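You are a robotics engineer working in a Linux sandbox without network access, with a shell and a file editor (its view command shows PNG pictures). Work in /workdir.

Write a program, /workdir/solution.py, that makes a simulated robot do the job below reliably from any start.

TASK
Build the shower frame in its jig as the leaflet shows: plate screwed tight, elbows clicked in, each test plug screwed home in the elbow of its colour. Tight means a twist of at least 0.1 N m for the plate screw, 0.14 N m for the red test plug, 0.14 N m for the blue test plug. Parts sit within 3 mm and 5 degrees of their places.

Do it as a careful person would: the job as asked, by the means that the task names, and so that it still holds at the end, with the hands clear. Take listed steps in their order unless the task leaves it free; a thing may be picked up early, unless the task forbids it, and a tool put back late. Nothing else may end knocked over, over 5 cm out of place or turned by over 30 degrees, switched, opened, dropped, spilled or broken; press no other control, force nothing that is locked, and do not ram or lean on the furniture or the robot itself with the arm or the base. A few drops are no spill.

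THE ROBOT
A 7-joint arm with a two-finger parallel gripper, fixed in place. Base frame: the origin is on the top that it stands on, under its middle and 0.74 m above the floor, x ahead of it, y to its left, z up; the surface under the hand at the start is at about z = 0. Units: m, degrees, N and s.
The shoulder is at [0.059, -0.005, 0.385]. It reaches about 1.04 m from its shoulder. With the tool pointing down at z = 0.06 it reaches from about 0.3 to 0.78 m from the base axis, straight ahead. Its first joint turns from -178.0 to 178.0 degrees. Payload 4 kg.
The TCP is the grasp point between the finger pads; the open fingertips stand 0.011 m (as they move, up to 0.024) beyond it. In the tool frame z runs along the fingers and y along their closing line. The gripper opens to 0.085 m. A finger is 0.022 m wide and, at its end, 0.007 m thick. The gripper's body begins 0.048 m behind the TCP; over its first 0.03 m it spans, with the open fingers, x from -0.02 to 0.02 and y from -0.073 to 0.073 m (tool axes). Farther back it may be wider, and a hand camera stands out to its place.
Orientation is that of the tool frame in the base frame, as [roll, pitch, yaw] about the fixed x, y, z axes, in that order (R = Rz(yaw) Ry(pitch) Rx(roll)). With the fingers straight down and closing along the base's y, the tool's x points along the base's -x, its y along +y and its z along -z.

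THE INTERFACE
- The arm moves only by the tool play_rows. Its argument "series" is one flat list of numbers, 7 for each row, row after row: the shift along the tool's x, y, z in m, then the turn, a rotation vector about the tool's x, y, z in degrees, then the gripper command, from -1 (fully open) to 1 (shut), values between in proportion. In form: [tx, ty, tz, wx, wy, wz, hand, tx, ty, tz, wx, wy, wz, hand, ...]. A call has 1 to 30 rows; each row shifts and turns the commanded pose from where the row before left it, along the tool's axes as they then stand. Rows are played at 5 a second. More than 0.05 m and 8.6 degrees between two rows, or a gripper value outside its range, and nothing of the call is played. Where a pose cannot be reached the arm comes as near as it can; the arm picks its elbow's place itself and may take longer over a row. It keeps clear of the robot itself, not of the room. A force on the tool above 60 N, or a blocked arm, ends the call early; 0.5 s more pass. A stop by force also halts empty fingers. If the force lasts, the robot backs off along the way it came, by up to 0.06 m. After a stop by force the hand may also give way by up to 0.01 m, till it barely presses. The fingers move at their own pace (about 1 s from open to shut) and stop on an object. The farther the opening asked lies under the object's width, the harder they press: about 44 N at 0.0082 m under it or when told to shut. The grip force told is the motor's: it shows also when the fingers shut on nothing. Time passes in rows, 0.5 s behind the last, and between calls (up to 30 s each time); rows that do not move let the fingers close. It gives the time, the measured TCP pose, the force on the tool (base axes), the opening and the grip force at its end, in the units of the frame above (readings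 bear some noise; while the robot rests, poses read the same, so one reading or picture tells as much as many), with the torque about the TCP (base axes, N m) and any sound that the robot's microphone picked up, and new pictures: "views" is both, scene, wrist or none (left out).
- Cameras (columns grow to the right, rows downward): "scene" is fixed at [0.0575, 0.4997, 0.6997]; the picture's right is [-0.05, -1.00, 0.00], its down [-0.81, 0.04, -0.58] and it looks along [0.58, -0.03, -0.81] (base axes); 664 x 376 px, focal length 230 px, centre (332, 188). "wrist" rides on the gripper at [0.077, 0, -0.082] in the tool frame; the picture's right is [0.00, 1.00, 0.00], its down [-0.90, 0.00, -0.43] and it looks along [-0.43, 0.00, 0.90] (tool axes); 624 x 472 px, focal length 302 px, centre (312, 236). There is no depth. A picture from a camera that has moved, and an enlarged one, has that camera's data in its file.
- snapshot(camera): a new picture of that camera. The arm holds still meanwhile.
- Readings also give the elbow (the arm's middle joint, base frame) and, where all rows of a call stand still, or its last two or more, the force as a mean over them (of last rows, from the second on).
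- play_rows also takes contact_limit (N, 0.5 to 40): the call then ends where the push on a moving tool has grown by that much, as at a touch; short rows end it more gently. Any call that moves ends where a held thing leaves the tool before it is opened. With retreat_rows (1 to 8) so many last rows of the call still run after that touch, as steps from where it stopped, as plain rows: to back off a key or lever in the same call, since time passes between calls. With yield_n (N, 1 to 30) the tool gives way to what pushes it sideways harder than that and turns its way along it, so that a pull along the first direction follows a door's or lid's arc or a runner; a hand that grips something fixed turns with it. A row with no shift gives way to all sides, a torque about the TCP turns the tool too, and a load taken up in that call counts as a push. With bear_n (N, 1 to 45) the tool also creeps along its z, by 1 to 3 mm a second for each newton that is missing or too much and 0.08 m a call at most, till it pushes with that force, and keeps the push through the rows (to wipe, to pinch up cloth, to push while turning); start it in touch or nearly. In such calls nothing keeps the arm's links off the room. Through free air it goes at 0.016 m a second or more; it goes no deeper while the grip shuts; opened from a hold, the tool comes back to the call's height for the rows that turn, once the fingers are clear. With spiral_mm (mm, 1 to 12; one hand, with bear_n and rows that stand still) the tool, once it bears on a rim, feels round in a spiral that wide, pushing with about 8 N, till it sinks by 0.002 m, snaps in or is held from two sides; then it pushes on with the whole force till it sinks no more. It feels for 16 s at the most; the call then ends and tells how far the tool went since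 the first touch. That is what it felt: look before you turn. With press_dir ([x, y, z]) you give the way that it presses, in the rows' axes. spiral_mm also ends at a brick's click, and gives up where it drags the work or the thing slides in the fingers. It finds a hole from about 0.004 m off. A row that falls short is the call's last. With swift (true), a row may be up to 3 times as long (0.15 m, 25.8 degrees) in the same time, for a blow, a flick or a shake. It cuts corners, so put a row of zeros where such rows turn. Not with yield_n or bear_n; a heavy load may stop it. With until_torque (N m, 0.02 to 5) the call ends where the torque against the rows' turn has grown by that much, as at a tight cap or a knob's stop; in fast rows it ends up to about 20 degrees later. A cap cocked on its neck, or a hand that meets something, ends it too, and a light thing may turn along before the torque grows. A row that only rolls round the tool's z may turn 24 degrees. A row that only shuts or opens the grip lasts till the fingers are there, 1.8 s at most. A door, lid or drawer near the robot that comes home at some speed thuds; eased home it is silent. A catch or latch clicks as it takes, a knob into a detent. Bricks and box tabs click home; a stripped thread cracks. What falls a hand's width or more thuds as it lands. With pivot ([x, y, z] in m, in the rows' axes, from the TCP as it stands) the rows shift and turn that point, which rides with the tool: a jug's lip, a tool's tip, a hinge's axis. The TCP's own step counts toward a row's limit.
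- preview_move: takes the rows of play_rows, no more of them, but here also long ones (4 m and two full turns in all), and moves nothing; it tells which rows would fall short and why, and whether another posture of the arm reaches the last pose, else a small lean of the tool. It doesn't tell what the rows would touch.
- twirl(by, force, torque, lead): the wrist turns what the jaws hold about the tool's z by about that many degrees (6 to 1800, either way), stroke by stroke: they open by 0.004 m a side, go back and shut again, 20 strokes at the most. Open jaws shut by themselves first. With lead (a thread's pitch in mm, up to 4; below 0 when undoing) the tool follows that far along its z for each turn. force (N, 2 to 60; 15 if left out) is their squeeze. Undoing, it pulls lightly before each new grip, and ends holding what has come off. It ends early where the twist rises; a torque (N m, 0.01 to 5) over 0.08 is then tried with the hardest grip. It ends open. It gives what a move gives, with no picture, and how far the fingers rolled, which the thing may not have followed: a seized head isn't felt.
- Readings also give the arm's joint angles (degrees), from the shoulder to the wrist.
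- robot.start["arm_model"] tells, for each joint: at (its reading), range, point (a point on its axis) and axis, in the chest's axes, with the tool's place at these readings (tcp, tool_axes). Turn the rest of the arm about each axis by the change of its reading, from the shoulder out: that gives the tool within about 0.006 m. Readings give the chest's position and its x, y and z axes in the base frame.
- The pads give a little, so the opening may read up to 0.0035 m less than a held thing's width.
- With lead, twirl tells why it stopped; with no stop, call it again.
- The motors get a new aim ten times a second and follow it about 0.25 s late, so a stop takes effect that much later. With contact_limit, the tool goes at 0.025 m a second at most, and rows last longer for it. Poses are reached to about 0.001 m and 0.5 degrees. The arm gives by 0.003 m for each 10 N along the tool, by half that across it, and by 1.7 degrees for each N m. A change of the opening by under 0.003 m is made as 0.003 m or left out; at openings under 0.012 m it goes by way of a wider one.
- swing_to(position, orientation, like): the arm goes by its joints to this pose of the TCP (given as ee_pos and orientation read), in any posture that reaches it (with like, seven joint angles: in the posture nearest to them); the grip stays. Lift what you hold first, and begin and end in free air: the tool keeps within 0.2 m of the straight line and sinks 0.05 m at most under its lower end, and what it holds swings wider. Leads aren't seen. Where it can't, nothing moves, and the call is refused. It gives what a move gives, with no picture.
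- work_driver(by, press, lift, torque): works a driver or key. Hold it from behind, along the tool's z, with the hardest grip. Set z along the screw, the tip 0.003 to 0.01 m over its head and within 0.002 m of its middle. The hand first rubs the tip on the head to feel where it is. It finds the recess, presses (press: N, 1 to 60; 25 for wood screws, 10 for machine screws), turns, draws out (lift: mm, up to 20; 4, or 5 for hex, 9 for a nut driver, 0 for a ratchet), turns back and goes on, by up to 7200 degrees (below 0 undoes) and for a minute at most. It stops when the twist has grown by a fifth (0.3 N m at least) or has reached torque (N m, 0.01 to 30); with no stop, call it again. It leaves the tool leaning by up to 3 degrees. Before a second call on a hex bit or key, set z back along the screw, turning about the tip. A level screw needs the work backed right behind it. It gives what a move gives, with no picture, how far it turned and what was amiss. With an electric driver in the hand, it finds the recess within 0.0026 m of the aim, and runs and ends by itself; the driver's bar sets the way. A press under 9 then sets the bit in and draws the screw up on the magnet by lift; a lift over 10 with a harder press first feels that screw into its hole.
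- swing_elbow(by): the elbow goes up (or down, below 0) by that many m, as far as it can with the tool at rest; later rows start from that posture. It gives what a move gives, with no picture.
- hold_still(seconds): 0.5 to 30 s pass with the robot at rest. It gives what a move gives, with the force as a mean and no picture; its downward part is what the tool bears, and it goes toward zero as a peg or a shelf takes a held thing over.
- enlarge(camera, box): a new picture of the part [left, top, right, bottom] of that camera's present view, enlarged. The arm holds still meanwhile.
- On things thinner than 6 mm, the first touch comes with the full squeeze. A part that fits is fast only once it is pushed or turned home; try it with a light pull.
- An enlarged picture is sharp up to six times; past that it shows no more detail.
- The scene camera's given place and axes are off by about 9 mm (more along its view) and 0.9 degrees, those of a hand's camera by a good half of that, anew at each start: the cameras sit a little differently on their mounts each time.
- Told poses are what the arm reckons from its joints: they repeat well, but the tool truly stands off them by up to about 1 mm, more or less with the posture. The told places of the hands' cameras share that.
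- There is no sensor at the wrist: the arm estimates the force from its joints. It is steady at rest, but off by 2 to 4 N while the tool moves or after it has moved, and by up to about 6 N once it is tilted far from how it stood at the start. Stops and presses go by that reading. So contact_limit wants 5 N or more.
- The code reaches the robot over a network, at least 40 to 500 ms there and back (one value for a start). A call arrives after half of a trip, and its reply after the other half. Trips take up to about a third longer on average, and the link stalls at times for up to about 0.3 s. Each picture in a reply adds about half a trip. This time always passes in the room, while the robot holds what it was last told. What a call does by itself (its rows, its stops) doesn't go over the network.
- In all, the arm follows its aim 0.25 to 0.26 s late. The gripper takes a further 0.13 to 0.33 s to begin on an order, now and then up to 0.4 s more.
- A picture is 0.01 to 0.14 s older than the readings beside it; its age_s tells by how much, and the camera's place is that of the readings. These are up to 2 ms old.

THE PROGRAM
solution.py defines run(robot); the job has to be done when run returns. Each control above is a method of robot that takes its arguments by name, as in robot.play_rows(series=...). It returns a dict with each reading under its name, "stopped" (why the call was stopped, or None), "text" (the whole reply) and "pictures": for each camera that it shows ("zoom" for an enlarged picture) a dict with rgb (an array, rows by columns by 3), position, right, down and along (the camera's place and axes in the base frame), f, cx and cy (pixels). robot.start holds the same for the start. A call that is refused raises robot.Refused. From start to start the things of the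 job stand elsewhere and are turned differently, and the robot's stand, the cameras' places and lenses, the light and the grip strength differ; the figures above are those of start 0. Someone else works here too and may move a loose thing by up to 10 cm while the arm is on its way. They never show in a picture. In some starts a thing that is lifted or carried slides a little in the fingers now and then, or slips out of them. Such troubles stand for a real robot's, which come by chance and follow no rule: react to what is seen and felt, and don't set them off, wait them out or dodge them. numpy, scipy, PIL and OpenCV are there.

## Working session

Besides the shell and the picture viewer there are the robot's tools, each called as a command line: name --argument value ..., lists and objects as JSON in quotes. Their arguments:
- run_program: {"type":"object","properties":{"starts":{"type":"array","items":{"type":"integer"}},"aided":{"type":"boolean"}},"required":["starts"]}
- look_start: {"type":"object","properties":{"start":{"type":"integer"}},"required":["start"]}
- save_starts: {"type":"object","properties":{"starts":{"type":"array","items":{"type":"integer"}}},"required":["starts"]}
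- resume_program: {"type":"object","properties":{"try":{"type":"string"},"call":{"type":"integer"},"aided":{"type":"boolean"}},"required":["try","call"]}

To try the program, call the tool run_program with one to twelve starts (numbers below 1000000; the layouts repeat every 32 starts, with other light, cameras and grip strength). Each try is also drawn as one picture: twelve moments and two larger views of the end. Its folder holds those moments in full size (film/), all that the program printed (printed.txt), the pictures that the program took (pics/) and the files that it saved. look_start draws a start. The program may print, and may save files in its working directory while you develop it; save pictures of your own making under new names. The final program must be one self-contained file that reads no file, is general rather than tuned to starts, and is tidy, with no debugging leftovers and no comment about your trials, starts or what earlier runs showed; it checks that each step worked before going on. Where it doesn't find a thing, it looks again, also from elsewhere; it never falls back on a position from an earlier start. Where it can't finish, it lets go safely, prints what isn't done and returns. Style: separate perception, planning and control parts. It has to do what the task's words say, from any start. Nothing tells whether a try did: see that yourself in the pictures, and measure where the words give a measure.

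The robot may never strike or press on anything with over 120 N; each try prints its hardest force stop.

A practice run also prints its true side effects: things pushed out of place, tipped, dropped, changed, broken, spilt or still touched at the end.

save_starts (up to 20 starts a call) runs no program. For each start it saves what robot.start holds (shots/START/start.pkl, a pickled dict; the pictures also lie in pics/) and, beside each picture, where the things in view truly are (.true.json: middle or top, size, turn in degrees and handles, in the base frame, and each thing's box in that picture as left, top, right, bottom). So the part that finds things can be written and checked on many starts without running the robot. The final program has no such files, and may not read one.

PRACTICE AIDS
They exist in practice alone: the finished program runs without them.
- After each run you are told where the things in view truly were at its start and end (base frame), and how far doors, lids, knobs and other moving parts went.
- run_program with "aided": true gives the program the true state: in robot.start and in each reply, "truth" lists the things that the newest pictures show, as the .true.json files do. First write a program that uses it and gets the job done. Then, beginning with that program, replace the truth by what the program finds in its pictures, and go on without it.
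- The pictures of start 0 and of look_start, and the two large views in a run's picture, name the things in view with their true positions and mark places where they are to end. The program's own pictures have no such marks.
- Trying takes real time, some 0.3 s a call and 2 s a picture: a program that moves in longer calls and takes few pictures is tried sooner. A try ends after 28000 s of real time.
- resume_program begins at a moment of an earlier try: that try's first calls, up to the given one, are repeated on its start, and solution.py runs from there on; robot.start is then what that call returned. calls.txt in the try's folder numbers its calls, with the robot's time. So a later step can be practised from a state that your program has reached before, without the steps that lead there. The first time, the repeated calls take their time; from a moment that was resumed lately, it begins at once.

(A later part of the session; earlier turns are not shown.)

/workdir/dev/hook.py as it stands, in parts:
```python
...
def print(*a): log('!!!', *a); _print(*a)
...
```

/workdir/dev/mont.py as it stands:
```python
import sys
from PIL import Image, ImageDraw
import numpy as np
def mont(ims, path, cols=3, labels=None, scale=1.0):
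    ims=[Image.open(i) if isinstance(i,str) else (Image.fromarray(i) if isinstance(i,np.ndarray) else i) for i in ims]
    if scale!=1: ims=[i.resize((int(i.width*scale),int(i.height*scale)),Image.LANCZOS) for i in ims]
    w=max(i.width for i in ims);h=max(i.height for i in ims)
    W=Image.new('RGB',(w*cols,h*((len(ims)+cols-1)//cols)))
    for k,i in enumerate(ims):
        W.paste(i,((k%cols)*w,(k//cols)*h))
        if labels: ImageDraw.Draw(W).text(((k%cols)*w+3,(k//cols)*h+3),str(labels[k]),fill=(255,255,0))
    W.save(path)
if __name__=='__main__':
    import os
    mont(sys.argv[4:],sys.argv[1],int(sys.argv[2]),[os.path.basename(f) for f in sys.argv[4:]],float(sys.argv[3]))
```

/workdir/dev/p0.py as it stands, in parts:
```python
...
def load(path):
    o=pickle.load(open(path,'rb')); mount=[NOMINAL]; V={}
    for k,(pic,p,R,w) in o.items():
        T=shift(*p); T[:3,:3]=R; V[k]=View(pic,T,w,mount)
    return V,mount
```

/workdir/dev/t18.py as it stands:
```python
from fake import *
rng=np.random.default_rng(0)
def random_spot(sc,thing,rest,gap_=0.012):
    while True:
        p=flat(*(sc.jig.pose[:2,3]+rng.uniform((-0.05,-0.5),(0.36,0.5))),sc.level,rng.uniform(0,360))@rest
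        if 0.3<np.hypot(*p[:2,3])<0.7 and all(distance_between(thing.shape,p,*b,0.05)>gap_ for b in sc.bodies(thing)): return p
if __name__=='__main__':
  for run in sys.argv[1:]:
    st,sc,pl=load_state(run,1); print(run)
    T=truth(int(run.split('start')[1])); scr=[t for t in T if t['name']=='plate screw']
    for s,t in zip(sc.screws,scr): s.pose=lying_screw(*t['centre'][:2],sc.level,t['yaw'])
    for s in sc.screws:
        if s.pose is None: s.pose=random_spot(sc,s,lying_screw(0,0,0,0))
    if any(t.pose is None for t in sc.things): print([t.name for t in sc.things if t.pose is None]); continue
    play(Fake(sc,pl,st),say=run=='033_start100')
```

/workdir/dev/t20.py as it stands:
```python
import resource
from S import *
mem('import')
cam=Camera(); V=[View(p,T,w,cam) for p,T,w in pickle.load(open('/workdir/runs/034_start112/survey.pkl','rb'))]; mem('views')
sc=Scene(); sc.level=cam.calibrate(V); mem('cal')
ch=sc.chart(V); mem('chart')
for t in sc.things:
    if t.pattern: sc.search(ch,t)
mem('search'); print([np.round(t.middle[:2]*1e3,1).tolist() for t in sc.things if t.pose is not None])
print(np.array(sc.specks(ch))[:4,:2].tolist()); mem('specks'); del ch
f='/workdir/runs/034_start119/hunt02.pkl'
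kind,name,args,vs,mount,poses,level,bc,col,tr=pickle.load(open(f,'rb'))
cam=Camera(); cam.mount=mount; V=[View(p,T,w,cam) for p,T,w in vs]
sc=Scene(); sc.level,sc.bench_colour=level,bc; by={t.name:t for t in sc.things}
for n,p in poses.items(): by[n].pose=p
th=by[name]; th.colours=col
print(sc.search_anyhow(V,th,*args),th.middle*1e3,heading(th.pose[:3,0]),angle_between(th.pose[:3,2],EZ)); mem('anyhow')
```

```bash
cd /workdir && cat dev/hook.py dev/drill.py dev/t20.py dev/S.py; cat dev/H; cat dev/R
```

```text
# ---- development harness (never part of the final program)
import pickle, sys, traceback, os, time, base64, zlib
np.set_printoptions(suppress=True, linewidth=200, precision=2)
RESUME = None
STOP = None
def log(*a):
    with open('log.txt', 'a') as f: f.write(' '.join(map(str, a)) + '\n')
def show(p):
    return f"({p[0,3]*1e3:.1f} {p[1,3]*1e3:.1f} {p[2,3]*1e3:.1f} y{heading(p[:3,0]):.2f} t{angle_between(p[:3,2],EZ):.1f})"
class Spy:
    def __init__(s, robot): s._r = robot; s.start = robot.start; s.Refused = robot.Refused; s.n = 0; s.truth = []
    def __getattr__(s, name):
        def f(**k):
            s.n += 1
            try: r = getattr(s._r, name)(**k)
            except s.Refused as e: log(f'  #{s.n} {name} REFUSED', k, e); s.n -= 1; raise
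            if r.get('truth'): s.truth = r['truth']
            if 'ee_pos' in r:
                o = {a: np.round(b).astype(int).tolist() if a == 'like' else b for a, b in k.items() if a not in ('series', 'position', 'orientation')}
                extra = [l for l in r['text'].splitlines() if l.split(':')[0] not in KNOWN]
                log(f"  #{s.n} {name} {len(k.get('series', []))//7} {o or ''} t{r['time_s']} {np.round(np.array(r['ee_pos'])*1e3,1).tolist()} {r['orientation']} F{r['force']} T{r['torque']} w{r['gripper_width']*1e3:.1f} g{r['gripper_force']:.0f} q{np.round(r['joint angles']).astype(int).tolist()} ez{r['elbow'][2]:.2f}", *extra)
            elif 'heard' in r or 'heard' in r.get('text', ''): log(f'  #{s.n} {name} heard', r.get('heard'))
            return r
        return f
KNOWN = {'stops so far','time_s','ee_pos','orientation','force','mean force','torque','gripper_width','gripper_force','joint angles','elbow','chest position','chest axes',"joints allow a turn about the tool's z of"}
_fit = fit; FITS = [0]; B = [None]
def fit(shape, pose, views, slack, others=(), frame=None, free=False, effort=9000):
    r = _fit(shape, pose, views, slack, others, frame, free, effort)
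    who = sys._getframe(1).f_code.co_name
    if not free and who not in ('<genexpr>', '<listcomp>', 'settled', 'search'):
        name = ([t.name for t in B[0].scene.things if t.shape is shape] + ['?'])[0]
        d = inv(pose) @ r.pose; FITS[0] += 1
        if who == 'look_round': log(f' round {name} s{r.support:.2f} n{r.count}')
        elif len(views) < 5 and r.support > 0.15 or who in ('refit', 'weigh_up'):
            log(f" fit{FITS[0]} {who} {name} s{r.support:.2f} n{r.count} {show(r.pose)} d{d[:3,3]*1e3}{np.degrees(rotvec(d))}")
            pickle.dump((name, pose, r.pose, [(v.picture, v.tool, v.opening, v.load and (v.load.thing.name, v.load.hold)) for v in views], B[0].camera.mount, slack, frame,
                         {t.name: t.pose for t in B[0].scene.things}), open(f'fit{FITS[0]:03d}.pkl', 'wb'))
    return r
_weigh = Handler.weigh_up
def weigh_up(s, view):
    before = s.load.hold
    try: _weigh(s, view)
    finally:
        FITS[0] += 1; t = s.load.thing; d = inv(before) @ s.load.hold; r = _fit(t.shape, view.tool @ s.load.hold, [view], np.zeros(6))
        log(f" fit{FITS[0]} weigh {t.name} s{r.support:.2f} n{r.count} d{d[:3,3]*1e3}{np.degrees(rotvec(d))}")
        pickle.dump((t.name, view.tool @ before, view.tool @ s.load.hold, [(view.picture, view.tool, view.opening, None)], s.camera.mount, None, None, {}), open(f'fit{FITS[0]:03d}.pkl', 'wb'))
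Handler.weigh_up = weigh_up
_print = print
def print(*a): log('!!!', *a); _print(*a)
_same = looks_the_same
def looks_the_same(*a):
    r = _same(*a); log('  same', r); return r
_hunt = Looker.hunt; HUNTS = [0]
def truth_of(spy, thing):
    return [f"{t['name']} {t['centre']} {t['yaw']} t{t['tilt']};" for t in spy.truth if t['name'].split()[-1] in thing.name or 'tail' in t['name'] and 'elbow' in thing.name]
def hunt(s, thing):
    log(' hunt', thing.name, thing.pose is not None and show(thing.pose))
    try: _hunt(s, thing)
    finally: log('  truth', *truth_of(s.arm.robot, thing))
    log(' found', show(thing.pose), 'middle', thing.middle * 1e3)
Looker.hunt = hunt
def dump_views(kind, scene, thing, views, *args):
    HUNTS[0] += 1; log(f'  {kind} hunt{HUNTS[0]:02d}', *args)
    pickle.dump((kind, thing.name, args, [(v.picture, v.tool, v.opening) for v in views], views[0].camera.mount, {t.name: t.pose for t in scene.things},
                 scene.level, scene.bench_colour, thing.colours, B[0].arm.robot.truth), open(f'hunt{HUNTS[0]:02d}.pkl', 'wb'))
def spy_on(kind):
    old = getattr(Scene, kind)
    def new(s, views, thing, *args):
        dump_views(kind, s, thing, views, *args); t = time.process_time(); r = old(s, views, thing, *args); log('   ->', r, f'cpu {time.process_time() - t:.0f}'); return r
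    setattr(Scene, kind, new)
spy_on('guess'); spy_on('search_anyhow')
def save_state(b, spy, i):
    st = dict(n=spy.n, i=i, mount=b.camera.mount, aim=b.arm.aim, order=b.arm.order, reach=b.reach.__dict__,
              things=[(t.name, t.pose, (t.riding, t.lost, t.colours)) for t in b.scene.things], studs=[t.name for t in b.scene.studs],
              scene={k: getattr(b.scene, k) for k in ('level', 'bench_colour')}, lens=b.first_picture, specks=b.specks,
              load=b.load and (b.load.thing.name, b.load.hold, b.load.width),
              overview=[(v.picture, v.tool, v.opening) for v in b.overview])
    pickle.dump(st, open(f'state{i:02d}.pkl', 'wb'))
def run(robot):
    spy = Spy(robot); first = 0
    if RESUME:
        st = pickle.load(open(RESUME, 'rb'))
        Reach.__init__ = lambda s, start: s.__dict__.update(st['reach'])
        spy.start = dict(robot.start, pictures={'wrist': st['lens']})
    b = B[0] = Builder(spy)
    if RESUME:
        spy.n, first = st['n'], st['i']; b.camera.mount, b.arm.aim, b.arm.order = st['mount'], st['aim'], st['order']
        by = {t.name: t for t in b.scene.things}
        for n, p, ip in st['things']:
            by[n].pose = p
            if ip: by[n].riding, by[n].lost, by[n].colours = ip
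        b.scene.studs = [by[n] for n in st['studs']]; b.scene.__dict__.update(st['scene'])
        b.overview = [View(p, T, w, b.camera) for p, T, w in st['overview']]
        b.specks = st.get('specks', [])
        if st['load']: b.load = Load(by[st['load'][0]], *st['load'][1:])
    try:
        for i, (name, step) in enumerate(b.steps()):
            if i < first: continue
            if i: save_state(b, spy, i)
            if i == STOP: break
            log(f'=== {i} {name} (call {spy.n}, cpu {time.process_time():.0f})'); ok = b.attempt(name, step)
            log(f'  truth', *[f"{t['name']} {t['centre']} {t['yaw']} t{t['tilt']};" for t in spy.truth])
            if not ok: raise Trouble('GAVE UP ' + name)
            if i == 0:
                pickle.dump([(v.picture, v.tool, v.opening) for v in b.overview], open('survey.pkl', 'wb'))
                log('level', b.scene.level, *[f'\n   {t.name} {show(t.pose) if t.pose is not None else None}' for t in b.scene.things])
        else: save_state(b, spy, i + 1); b.withdraw(); _print('BUILT')
    except Exception:
        save_state(b, spy, 99); log(traceback.format_exc()); print(traceback.format_exc().splitlines()[-1])
# ---- development only: lets go of parts, well tilted, on their way; the screws and the tightening are left out
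_hop = Looker.hop; PLAN = {}
def hop(s, joints):
    if not PLAN:
        rng = np.random.default_rng(int(np.asarray(s.first_picture['rgb'], np.int64).sum())); sc = s.scene
        pick = lambda ts: ts[rng.integers(len(ts))]
        parts = {pick(sc.studs): 42, pick(list(sc.elbows.values())): 35, sc.plugs['red']: 25, sc.plugs['blue']: 10, pick([sc.plate, sc.clip_noggin, sc.drilled_noggin]): 5}
        PLAN.update({t.name: (rng.uniform(0, 1), rng.normal(0, 1, 3) * (5, 10, 5) + (pick((-a, a)), 0, 0)) for t, a in parts.items()}, done=None)
        log('PLAN', list(PLAN))
    if s.load and PLAN.get(s.load.thing.name):
        share, tilt = PLAN[s.load.thing.name]; PLAN[s.load.thing.name] = None; arm = s.arm
        _hop(s, arm.joints + share * (joints - arm.joints))
        for goal in [shift(z=z) @ arm.aim @ twist([0, 0, 0, *np.radians(tilt * k)]) for z in (0.005, 0.02) for k in (1, -1)]:
            if s.planner.is_free(sampled([arm.aim, goal]), 0.005, arm.opening, s.load): arm.move(goal, 0.02); break
        else: tilt = tilt * 0
        print('DROP', s.load.thing.name, arm.pose[:3, 3], tilt.round()); arm.grip(min(0.085, arm.opening + 0.03)); arm.grip(0)
        return False
    return _hop(s, joints)
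Looker.hop = hop
_steps = Builder.steps
Builder.steps = lambda s: [(n, f if i not in (6, 7, 8, 9, 11, 12, 16, 18, 19) else (lambda: None)) for i, (n, f) in enumerate(_steps(s))]
import resource
from S import *
mem('import')
cam=Camera(); V=[View(p,T,w,cam) for p,T,w in pickle.load(open('/workdir/runs/034_start112/survey.pkl','rb'))]; mem('views')
sc=Scene(); sc.level=cam.calibrate(V); mem('cal')
ch=sc.chart(V); mem('chart')
for t in sc.things:
    if t.pattern: sc.search(ch,t)
mem('search'); print([np.round(t.middle[:2]*1e3,1).tolist() for t in sc.things if t.pose is not None])
print(np.array(sc.specks(ch))[:4,:2].tolist()); mem('specks'); del ch
f='/workdir/runs/034_start119/hunt02.pkl'
kind,name,args,vs,mount,poses,level,bc,col,tr=pickle.load(open(f,'rb'))
cam=Camera(); cam.mount=mount; V=[View(p,T,w,cam) for p,T,w in vs]
sc=Scene(); sc.level,sc.bench_colour=level,bc; by={t.name:t for t in sc.things}
for n,p in poses.items(): by[n].pose=p
th=by[name]; th.colours=col
print(sc.search_anyhow(V,th,*args),th.middle*1e3,heading(th.pose[:3,0]),angle_between(th.pose[:3,2],EZ)); mem('anyhow')
import glob,pickle,time,sys,json
exec(''.join(open(f).read() for f in sorted(glob.glob('/workdir/src/*.py'))))
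from mont import mont
np.set_printoptions(suppress=True,linewidth=170,precision=2)
def survey_of(path,cache={}):
    import os
    cam=Camera(); V=[View(p,T,w,cam) for p,T,w in pickle.load(open(path+'/survey.pkl','rb'))]
    if os.path.exists(path+'/cal.pkl'): cam.mount,z=pickle.load(open(path+'/cal.pkl','rb'))
    else: z=cam.calibrate(V); pickle.dump((cam.mount,z),open(path+'/cal.pkl','wb'))
    return V,z
def overlay(v,items,others=(),free=False):
    im=np.ascontiguousarray(v.rgb.copy())
    for sh,pose in items:
        eye=apply(inv(pose),v.pose[:3,3]); P,T=sh.outline_from(eye); P=apply(pose,P[~sh.hides(eye,P)])
        uv=v.project(P)[0]; ok=v.shows(P,others) if not free else np.all((uv>3)&(uv<v.size-4),1)
        for p in uv[ok]: im[int(round(p[1])),int(round(p[0]))]=(0,255,0); im[int(round(p[1])),int(round(p[0]))+1]=(0,255,0)
    return im
def truth(n):
    T=[]
    for c in ('scene','wrist'):
        for t in json.load(open(f'/workdir/shots/{n%32}/pics/000_{c}.true.json'))['things']:
            if not any(t['name']==u['name'] and t['centre']==u['centre'] for u in T): T.append(t)
    return T
def load_fit(run,k):
    name,p0,p1,vs,mount,slack,frame,poses=pickle.load(open(glob.glob(f'/workdir/runs/{run}*/fit{k:03d}.pkl')[0],'rb'))
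    cam=Camera(); cam.mount=mount; sc=Scene(); by={t.name:t for t in sc.things}
    for n,p in poses.items(): by[n].pose=p
    V=[View(p,T,w,cam,l and Load(by[l[0]],l[1],w)) for p,T,w,l in vs]
    return by.get(name),p0,p1,V,sc
def grid(ims,cols,w=400,path='/tmp/a.png'):
    from PIL import Image
    ims=[cv2.resize(im,(w,int(w*0.756)),interpolation=cv2.INTER_AREA) for im in ims]
    while len(ims)%cols: ims.append(ims[0]*0)
    Image.fromarray(np.vstack([np.hstack(ims[i:i+cols]) for i in range(0,len(ims),cols)])).save(path)
def load_state(run,i):
    st=pickle.load(open(glob.glob(f'/workdir/runs/{run}*/state{i:02d}.pkl')[0],'rb'))
    sc=Scene(); by={t.name:t for t in sc.things}
    for n,p,ip in st['things']: by[n].pose=p
    sc.studs=[by[n] for n in st['studs']]
    sc.__dict__.update(st['scene']); r=Reach.__new__(Reach); r.__dict__.update(st['reach'])
    return st,sc,Planner(r,sc)
#!/bin/bash
# H run : hunts, in brief
python3 - "$@" <<'P'
import sys,re,glob
for d in sorted(glob.glob(f'/workdir/runs/{sys.argv[1]}*')):
    print(d[-8:]); L=open(d+'/log.txt').read().split('\n'); out=''; on=False; call=0
    for l in L:
        m=re.match(r'  #(\d+)',l)
        if m: call=m.group(1)
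        if l.startswith(' hunt '): out=f' #{call} '+l[6:l.index('(') if '(' in l else None]; on=True
        elif on and re.match('  (guess|search_anyhow)',l): out+=l.split()[1][4:]+'s'*('search' in l)+' '
        elif on and l.startswith('  truth'): out+='T'+re.sub('[a-z]+ ','',l[7:]).replace(', ',',').replace('0.','.')[:110]
        elif on and l.startswith(' found'): m=re.search(r'y(\S+) t(\S+)\) middle (.*)',l); print(out,'F',re.sub(r'\.\d+| +(?= )','',m.group(3)),m.group(1).split('.')[0],'t'+m.group(2)); on=False
        elif l.startswith('!!!') and 'DROP' not in l and 'has left' not in l:
            print(out if on else '','!',l.split(': ')[-1][:40]); on=False
P
#!/bin/bash
# R run : troubles, per-step call counts
for d in /workdir/runs/$1*; do echo "${d##*/} $(grep '^===' $d/log.txt | sed 's/=== \([0-9]*\).*call \([0-9]*\),.*/\2/' | awk 'NR>1{printf "%d ", $1-p}{p=$1}') $(grep '^===' $d/log.txt | tail -1 | grep -o 'cpu [0-9]*') sounds: $(grep -o 'heard.\{0,14\}' $d/log.txt | tr -cd 'a-z \n' | sed 's/heard *//' | cut -d' ' -f1 | tr '\n' ' ')"; done
```

```bash
cd /workdir && cat dev/fake.py dev/t28.py; cat /tmp/L | head -c 600; ls runs | tail -12
```

```text
# kinematic fake robot with perfect perception, to exercise the planner and the flow of steps
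from S import *
import traceback
class FakeArm(Arm):
    def __init__(s, pose, reach, b):
        s.order, s.heard, s.aim, s.pose, s.opening, s.stopped, s.reach, s.b = -1.0, [], pose, pose, 0.085, None, reach, b
        s.rows = 0; s.robot = type('R', (), dict(Refused=KeyError)); s.upd(); s.worst = (1, None)
    def upd(s):
        p = s.reach.posture(s.pose, getattr(s, 'joints', None))
        if p is None: raise RuntimeError('out of reach')
        jump = np.abs(p[0] - getattr(s, 'joints', p[0])).max(); s.joints = p[0]
        if jump > 60 or np.abs(p[0][4:]).max() > 170: s.b.notes.append(f'JUMP{jump:.0f} {p[0].round()}')
    def swing(s, goal, joints):
        s.aim = s.pose = goal; s.rows += np.abs(joints - s.joints).max() / 5; s.joints = joints; s.swings = getattr(s, 'swings', 0) + 1; return True
    def follow(s, poses, rest=0, wary=True, **o):
        for p in poses: s.aim = s.pose = p; s.upd(); s.rows += 1
        return True
    def grip(s, w): s.opening = w
    def picture(s, box=None): return s.b.first_picture
class Fake(Builder):
    def __init__(s, sc, pl, st):
        s.scene, s.planner, s.reach = sc, pl, pl.reach; s.camera = Camera(); s.camera.mount = st['mount']
        s.arm = FakeArm(pl.reach.polar(0.36, 0, 0.36), pl.reach, s); s.first_picture = st['lens']; s.load = None; s.notes = []
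    def look(s, *a): return type('V', (), dict(pose=s.arm.pose @ s.camera.mount))
    def refit(s, *a, **k): return True
    def weigh_up(s, v): pass
    def look_round(s, t): s.look_down_at(t.middle, 0.33)
    def check_load(s): pass
    def hunt(s, t):
        s.views_round(t.middle, 0.36, 4); s.views_round(t.middle, 0.19 + 0.45 * t.size, 5, 28); t.lost = False
        s.notes.append('hunt')
    def lift(s, thing, grasp, height):
        s.arm.opening = grasp.width; s.load = Load(thing, inv(s.arm.pose) @ thing.pose, grasp.width); s.arm.move(shift(z=height) @ s.arm.aim)
        s.notes.append(f'lift c{grasp.cost:.1f} e{s.planner.effort(s.arm.pose):.1f}')
    def lower(s, seat, entry, *a, **k):
        s.arm.move(seat @ inv(s.load.hold)); return seat
    def set_down(s, spot):
        t = s.load.thing; s.travel(shift(z=0.02) @ spot @ inv(s.load.hold)); s.arm.move(spot @ inv(s.load.hold)); s.let_go(); s.notes.append(f'down t{angle_between(t.pose[:3,2],EZ):.0f}')
        if t not in s.scene.screws:
            up = t.shape.toppled(unit(t.pose[2, :3] + np.random.normal(0, 0.04, 3))); mid = t.middle
            R = stood_on(t.pose[:3, :3] @ up) @ t.pose; t.pose = R; R[:2, 3] += (mid - t.middle)[:2] + np.random.normal(0, 0.005, 2) * (angle_between(up, EZ) > 15)
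            R[2, 3] += s.scene.level - apply(R, t.shape.probes)[:, 2].min(); s.notes.append(f'>{angle_between(up, EZ):.0f}')
    def square_plate(s): s.look_down_at(s.scene.plate.middle, 0.22)
    def turn_screw(s, t, tight): s.hover_over(t, 0.015, 0.04, 110)
    def click_in(s, c, top=0.04):
        e = s.scene.elbows[c]; s.arm.grip(0.019); s.travel(tool_down(e.pose[:3, 3] + (top + 0.036) * EZ, heading(e.pose[:3, 3] - s.reach.shoulder))); return True
    def tighten_plug(s, c):
        for r in (-40, 139): s.hover_over(s.scene.plugs[c], 0.0135, 0.07, r)
import S
_fit = S.fit
def nofit(shape, pose, *a, **k): return Fit(pose, 1, 100)
def play(b, first=1, last=99, say=True):
    S.fit = nofit; ok = True
    for i, (name, step) in enumerate(b.steps()):
        if i < first or i > last: continue
        t = time.process_time(); b.notes = []; r0 = b.arm.rows
        try: step()
        except Exception as e:
            print('  FAIL', i, name, repr(e), [f.name for f in traceback.extract_tb(e.__traceback__)][1:], b.notes); ok = False; break
        if say or 'JUMP' in str(b.notes) or len(b.notes) > 4 or time.process_time() - t > 20: print('  ', i, name, f'cpu{time.process_time() - t:.0f} rows{b.arm.rows - r0:.0f} sw{b.arm.swings}', b.notes)
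    S.fit = _fit
    return ok
# tumbled parts on the bench, with perfect perception
from t18 import *
import collections as C
seed=int(sys.argv[1]); rng=np.random.default_rng(seed); np.random.seed(seed); import t18; t18.rng=rng
runs=[d.split('/')[-2] for d in glob.glob('/workdir/runs/0[34][3689 5]*/state01.pkl')]
kinds=sys.argv[3:] or ['stud','noggin','plate','elbow','plug']
for k in range(int(sys.argv[2])):
    run=runs[rng.integers(len(runs))]; kind=kinds[k%len(kinds)]
    st,sc,pl=load_state(run,1)
    if any(t.pose is None for t in sc.things if t not in sc.screws): continue
    b=Fake(sc,pl,st); b.arm.swings=0; i={'stud':1,'noggin':3,'plate':5,'elbow':13,'plug':15}[kind]
    J=sc.jig.pose
    for t,x,y,z,yaw,when in [(sc.studs[0],0,-135,15,0,1),(sc.studs[1],0,135,15,0,2),(sc.drilled_noggin,60,0,46,90,3),(sc.clip_noggin,-60,0,46,90,4),(sc.plate,60,0,78,-90,5),(sc.elbows['red'],60,75,81,180,13),(sc.elbows['blue'],60,-75,81,180,14)]:
        if when<i: t.pose=J@flat(x*MM,y*MM,z*MM,yaw)
    t={'stud':sc.studs[0],'noggin':sc.drilled_noggin,'plate':sc.plate,'elbow':sc.elbows['red'],'plug':sc.plugs['red']}[kind]
    while True:
        up=t.shape.toppled(unit(rng.normal(0,1,3)))
        if angle_between(up,EZ)>15 and (abs(up[0])<0.9 or kind=='plug'): break
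    rest=stood_on(up); rest=shift(*-apply(rest,t.shape.filling.mean(0))[:2],-apply(rest,t.shape.probes)[:,2].min())@rest
    t.pose=random_spot(sc,t,rest); t0=time.process_time(); mid=t.middle
    print(run,kind,f't{angle_between(up,EZ):.0f}',(mid[:2]*1e3).round(),end=' ')
    ok=play(b,i,i,False) if 0 else None
    S.fit=nofit
    try: b.steps()[i][1](); res='ok'
    except Exception as e: res='FAIL '+repr(e)+str([f.name for f in traceback.extract_tb(e.__traceback__)][2:])
    print(res,f'cpu{time.process_time()-t0:.0f}',' '.join(n.replace('lift ','').replace('down ','') for n in b.notes if n!='hunt'),flush=True)
033_start100 033_start101 033_start102 033_start103 033_start104 033_start105 033_start106 033_start107 033_start109 033_start111 034_start112 034_start113 034_start114 034_start115 034_start116 036_start117 036_start118 036_start119 036_start120 036_start121 036_start122 036_start123 036_start124 036_start125 036_start126 036_start127
043_start141
044_start141
045_start145
045_start146
045_start147
045_start149
045_start150
045_start152
045_start153
045_start154
045_start155
045_start156
```

```bash
cd /workdir && sed -n 1,244p src/10_geometry.py | grep -n "def \|^class " ; grep -n "def faces" -A45 src/10_geometry.py | head -80; python -c "
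import pickle,glob
s=pickle.load(open('shots/0/start.pkl','rb')); print(s['arm_model']['range'])"
```

```text
18:class Trouble(Exception):
22:class NoWay(Trouble):
30:def shift(x=0.0, y=0.0, z=0.0):
36:def turn(axis, degrees):
42:def twist(six):
49:def flat(x, y, z, yaw):
53:def inv(pose):
60:def apply(pose, points):
64:def rotvec(matrix):
68:def unit(v):
72:def wrap(degrees, period=360.0):
76:def heading(v):
80:def angle_between(a, b):
84:def gap(a, b):
90:def blend(a, b, share):
96:def tool_down(position, yaw):
101:def stood_on(up):
107:def way_out(tool):
112:class Shape:
115:    def __init__(self, spacing=3.0):
120:    def line(self, a, b, spacing=None):
126:    def loop(self, corners, spacing=None):
131:    def circle(self, centre, radius, axis=2, spacing=None):
136:    def prism(self, outline, axis, low, high, edges=True, solid=True):
151:    def box(self, x, y, z, edges=True):
155:    def rod(self, centre, radius, axis, low, high, rims=(0, 1), solid=True):
168:    def outline_from(self, eye):
182:    def entry(self, eye, rays, grow=0.0):
193:    def hides(self, eye, points, grow=-0.25 * MM):
197:    def distance(self, points):
202:    def bounds(self):
207:    def probes(self):
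219:    def filling(self):
225:    def faces(self):
230:    def toppled(self, ups):
236:    def _edges(self, points, tangents):
242:    def _ring(count, axis):
225:    def faces(self):
226-        """The outward normals of the convex hull, each divided by its face's distance from the middle of mass."""
227-        planes = ConvexHull(np.vstack(self.corners) - self.filling.mean(0)).equations
228-        return planes[:, :3] / -planes[:, 3:]
229-
230-    def toppled(self, ups):
231-        """The directions of the shape that end upward when it is let go on a level top with the given ones upward."""
232-        for _ in range(8):
233-            ups = -unit(self.faces[(ups @ self.faces.T).argmin(-1)])
234-        return ups
235-
236-    def _edges(self, points, tangents):
237-        self.points = np.vstack([self.points, points * MM])
238-        self.tangents = np.vstack([self.tangents, tangents])
239-        return self
240-
241-    @staticmethod
242-    def _ring(count, axis):
243-        angles = np.arange(count) * 2 * np.pi / count
244-        return np.insert(np.c_[np.cos(angles), np.sin(angles)], axis, 0, axis=1)
[[-175.0, 175.0], [-126.0, 126.0], [-175.0, 175.0], [2.0, 145.0], [-175.0, 175.0], [-117.0, 117.0], [-175.0, 175.0]]
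```

```bash
cd /workdir && cat src/20_parts.py; sed -n 1,240p src/30_perception.py | grep -n "^def fit" -A75
```

```text
# =============================================================================
# The kit: shapes in millimetres, each standing on z = 0, and where they belong
# =============================================================================

SIDES = (-1, 1)
COLOURS = ("red", "blue")


def jig_shape():
    shape = Shape(4).box((-128, 128), (-182, 182), (0, 15))
    for stud, s in itertools.product((-135, 135), SIDES):
        stop = [(0, 15), (0, 29), (3, 33), (16, 33), (16, 15)]
        shape.prism([(stud + s * (19.8 + a), z) for a, z in stop], 0, -30, 30)
        shape.prism([(s * (110.8 + a), z) for a, z in stop], 1, stud - 19, stud + 19)
    return shape


def stand_shape():
    """The block with two holes, in which a screw can be stood upright."""
    shape = Shape(2).box((-40, 40), (-18, 18), (0, 15))
    return shape.circle((-22, 0, 15), 3.5, spacing=0.7).circle((22, 0, 15), 3.5, spacing=0.7)


def stud_shape():
    housing = [(24.5, 63), (23, 61.4), (23, 47), (-23, 47), (-23, 61.4), (-24.5, 63)]
    outline = [(-110, 0), (110, 0), (110, 63), *[(at + x, z) for at in (60, -60) for x, z in housing], (-110, 63)]
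    shape = Shape().prism(outline, 1, -19, 19, solid=False).box((-110, 110), (-19, 19), (0, 47), False)
    for x in ((-110, -84), (-36, 36), (84, 110)):
        shape.box(x, (-19, 19), (0, 63), False)
    return shape


def noggin_shape():
    notch = [(19.4, 0), (19.4, 16), (-19.4, 16), (-19.4, 0)]
    outline = [(-170, 32), (170, 32), (170, 0), *[(at + x, z) for at in (135, -135) for x, z in notch], (-170, 0)]
    shape = Shape().prism(outline, 1, -22.5, 22.5, solid=False).box((-170, 170), (-22.5, 22.5), (16, 32), False)
    for x in ((-170, -154.4), (-115.6, 115.6), (154.4, 170)):
        shape.box(x, (-22.5, 22.5), (0, 32), False)
    return shape


def with_inserts(shape):
    for x, radius in itertools.product((-25, 25), (3.3, 6.05)):
        shape.circle((x, 0, 32), radius, spacing=1)
    return shape


def with_clips(shape):
    shape.spacing = 2
    jaw = [(13, 32), (13, 57), (11, 57), (8, 52.7), (8, 41)]
    for at in (-75, 75):
        outline = [(at + x, z) for x, z in jaw] + [(at - x, z) for x, z in jaw[::-1]]
        shape.prism(outline, 1, -8, 8, solid=False).box((at - 13, at + 13), (-8, 8), (32, 41), False)
        for s in SIDES:
            shape.prism([(at + s * x, z) for x, z in jaw[:4] + [(8, 32)]], 1, -8, 8, edges=False)
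    return shape


def plate_shape():
    """The blue ring lies towards +x, the long flange towards +y."""
    shape = Shape(2.5).box((-103.7, 103.7), (-26, 26), (0, 3))
    shape.box((-103.7, 103.7), (23.8, 26), (3, 19)).box((-45.3, 45.3), (-26, -23.8), (3, 19))
    for s in SIDES:
        shape.circle((s * 25, 0, 3), 3.95, spacing=0.8)
        for radius in (18.75, 22):
            shape.circle((s * 75, 0, 7), radius, spacing=2)
    return shape


def screw_shape():
    """The head sits on z = 0 and the shank hangs below it."""
    shape = Shape(0.4).rod((0, 0), 5.42, 2, 0, 2.9).rod((0, 0), 2.85, 2, -15.2, 0, ())
    return shape.circle((0, 0, 4.15), 4.3).circle((0, 0, -16), 2.2)


def lying_screw(x, y, z, yaw):
    """The pose of a screw that rests on its head's rim and its tip, the head towards yaw."""
    return flat(x, y, z + 5.4 * MM, yaw) @ turn(EY, 79)


def bore_shape():
    """The mouth of a threaded insert."""
    return Shape(0.4).circle((0, 0, 0), 3.3)


def elbow_shape():
    """The socket stands on the origin and the tail runs along +x."""
    shape = Shape(2).rod((0, 0), 18, 2, 0, 4).rod((0, 0), 13.8, 2, 4, 40, (1,)).circle((0, 0, 40), 11)
    shape.rod((0, 14), 9.1, 0, 14, 32, (1,)).rod((0, 14), 7.5, 0, 32, 150, ()).rod((0, 14), 14, 0, 150, 180)
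    return shape.circle((50, 0, 14), 7.55, 0).circle((85, 0, 14), 7.55, 0)


def plug_shape():
    """The wing runs along x."""
    shape = Shape(1.2).rod((0, 0), 10.3, 2, 0, 12.3, (0,)).rod((0, 0), 16, 2, 12.3, 16.5)
    return shape.box((-16.7, 16.7), (-4.8, 4.8), (16.5, 37))


def leaflet_shape():
    """The leaflet leans back along +x from its foot at the origin."""
    shape = Shape(8).loop([(0, -210, 1), (0, 210, 1), (190, 210, 265), (190, -210, 265)])
    return shape.prism([(0, 0), (195, 0), (195, 267), (188, 267), (0, 3)], 1, -210, 210, edges=False)


def driver_shape():
    """The handle lies round the origin and the shaft runs along +x."""
    shape = Shape().rod((0, 15), 3, 0, 54, 150, ()).rod((0, 15), 15, 0, -35, 5, (), solid=False)
    return shape.box((-54, 54), (-18, 18), (0, 33), False)


def room_shape():
    """The limits of the work area, behind the jig and to its right."""
    shape = Shape().box((450, 2000), (-2000, 2000), (-1000, 2000), False)
    return shape.box((-2000, 2000), (-2000, -720), (-1000, 2000), False)


def pedestal_shape():
    """The robot's own foot, base plate, column and mast."""
    shape = Shape().box((-120, 124), (-133, 220), (72, 104), False).rod((25, 0), 85, 2, 0, 72, ())
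    return shape.rod((60, 0), 52, 2, 104, 440, ()).rod((-40, 175), 45, 2, 104, 900, ())


def fingertip(opening):
    """How far the fingertips stand beyond the TCP at an opening."""
    return MM * float(np.interp(opening / MM, (0, 11, 30, 50, 60, 70, 78, 85),
                                (24.3, 24.2, 23.3, 20.8, 18.8, 16.2, 13.6, 11)))


@functools.lru_cache(maxsize=64)
def hand_shape(opening, whole=False):
    """The fingers in the tool frame, or the whole hand with its cameras and the wrist."""
    half, tip = opening / MM / 2, fingertip(opening) / MM
    shape = Shape().box((-20, 20), (-38, 38), (-80, -48 if whole else -60), False)
    for s in SIDES:
        shape.box((-11, 11), sorted((s * half, s * (half + 7))), (tip - 38, tip), False)
        for rib in ([(6, 3.5), (11.3, 6), (13.2, 14), (13.2, 46), (6, 46)], [(6, 17), (12, 17), (28, 46), (6, 46)]):
            shape.prism([(s * (half + y), tip - z) for y, z in rib], 0, -8, 8, edges=False)
        links = [(half + 1, tip - 48), (half + 3, tip - 38), (half + 14, tip - 38), (half + 32, tip - 48),
                 (min(half + 58, 73), -75), (8, -80)]
        shape.prism([(s * y, z) for y, z in links], 0, -20, 20, edges=False)
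    if whole:
        shape.rod((0, 0), 39, 2, -125, -76, ()).rod((0, 0), 47, 2, -350, -125, ())
        shape.box((55, 99), (-18, 18), (-115, -66), False).box((28, 74), (-48, 48), (-178, -113), False)
        shape.box((-68, -30), (-22, 22), (-117, -62), False)
    return shape


def pad_edges(opening):
    """The crisp edges of the two finger pads in the tool frame."""
    shape, half, tip = Shape(0.8), opening / MM / 2, fingertip(opening) / MM
    for s in SIDES:
        shape.line((-11, s * half, tip - 30), (-11, s * half, tip - 6))
        shape.line((-5, s * half, tip), (5, s * half, tip))
        shape.line((11, s * (half + 1.52), tip - 35), (11, s * (half + 1.52), tip - 6))
        shape.line((11, s * (half + 6.53), tip - 33), (11, s * (half + 6.53), tip - 6))
        shape.line((11, s * (half + 2.5), tip - 37.5), (11, s * (half + 6), tip - 37.5), 0.3)
    return shape
206:def fit(shape, pose, views, slack, others=(), frame=None, free=False, effort=9000):
207-    """Moves a shape till its edges lie on those in the views.
208-
209-    slack tells how far it may be off: three shifts and three turns (degrees) in the frame, which is the
210-    shape's own unless given. The support is the share of the edge points in sight that found an edge.
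211-    """
212-    frame = pose if frame is None else frame
213-    slack = np.r_[slack[:3], np.radians(slack[3:])]
214-    arms = apply(inv(frame) @ pose, np.vstack([shape.points, *[rod[0] for rod in shape.rods]]))
215-    levers = np.r_[1, 1, 1, [np.delete(np.abs(arms), i, 1).max() for i in range(3)]]
216-    loose, total, window = slack > 0, np.zeros(6), slack.copy()
217-    for _ in range(6):
218-        place = frame @ twist(total)
219-        span = np.linalg.norm(window * levers)
220-        edges = gather_edges(shape, place @ inv(frame) @ pose, views, place, span + 1 * MM, others, free)
221-        if not edges:
222-            return Fit(pose, 0.0, 0)
223-        motion, offsets, strengths, pixel = edges
224-        fine = np.hypot(0.7 * pixel, 0.15 * MM)
225-        blur = max(np.median(fine), (window * levers).max() / 12)
226-        while np.prod(2 * grid_steps(window * levers, blur) + 1) > effort:
227-            blur *= 1.1
228-        change = search_grid(motion, offsets, strengths, window, levers, blur)
229-        for width in np.geomspace(blur, blur / 3, 6):
230-            width = np.maximum(fine, width)
231-            pull = strengths * np.exp(-0.5 * ((offsets - (motion @ change)[:, None]) / width[:, None]) ** 2)
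232-            nearest = np.take_along_axis(offsets, pull.argmax(1)[:, None], 1)[:, 0]
233-            weights, prior = pull.max(1) / width ** 2 / 4, 1 / slack[loose] ** 2
234-            normal = motion[:, loose].T @ (motion[:, loose] * weights[:, None]) + np.diag(prior)
235-            change[loose] = np.linalg.solve(normal, motion[:, loose].T @ (weights * nearest) - prior * total[loose])
236-        total += change
237-        if blur <= np.median(fine) and np.abs(change * levers).max() < np.median(fine):
238-            break
239-        window = np.minimum(window, (2.5 * blur if blur > np.median(fine) else 0) / levers)
240-    return Fit(frame @ twist(total) @ inv(frame) @ pose, float(pull.max(1).mean()), len(pixel))
```

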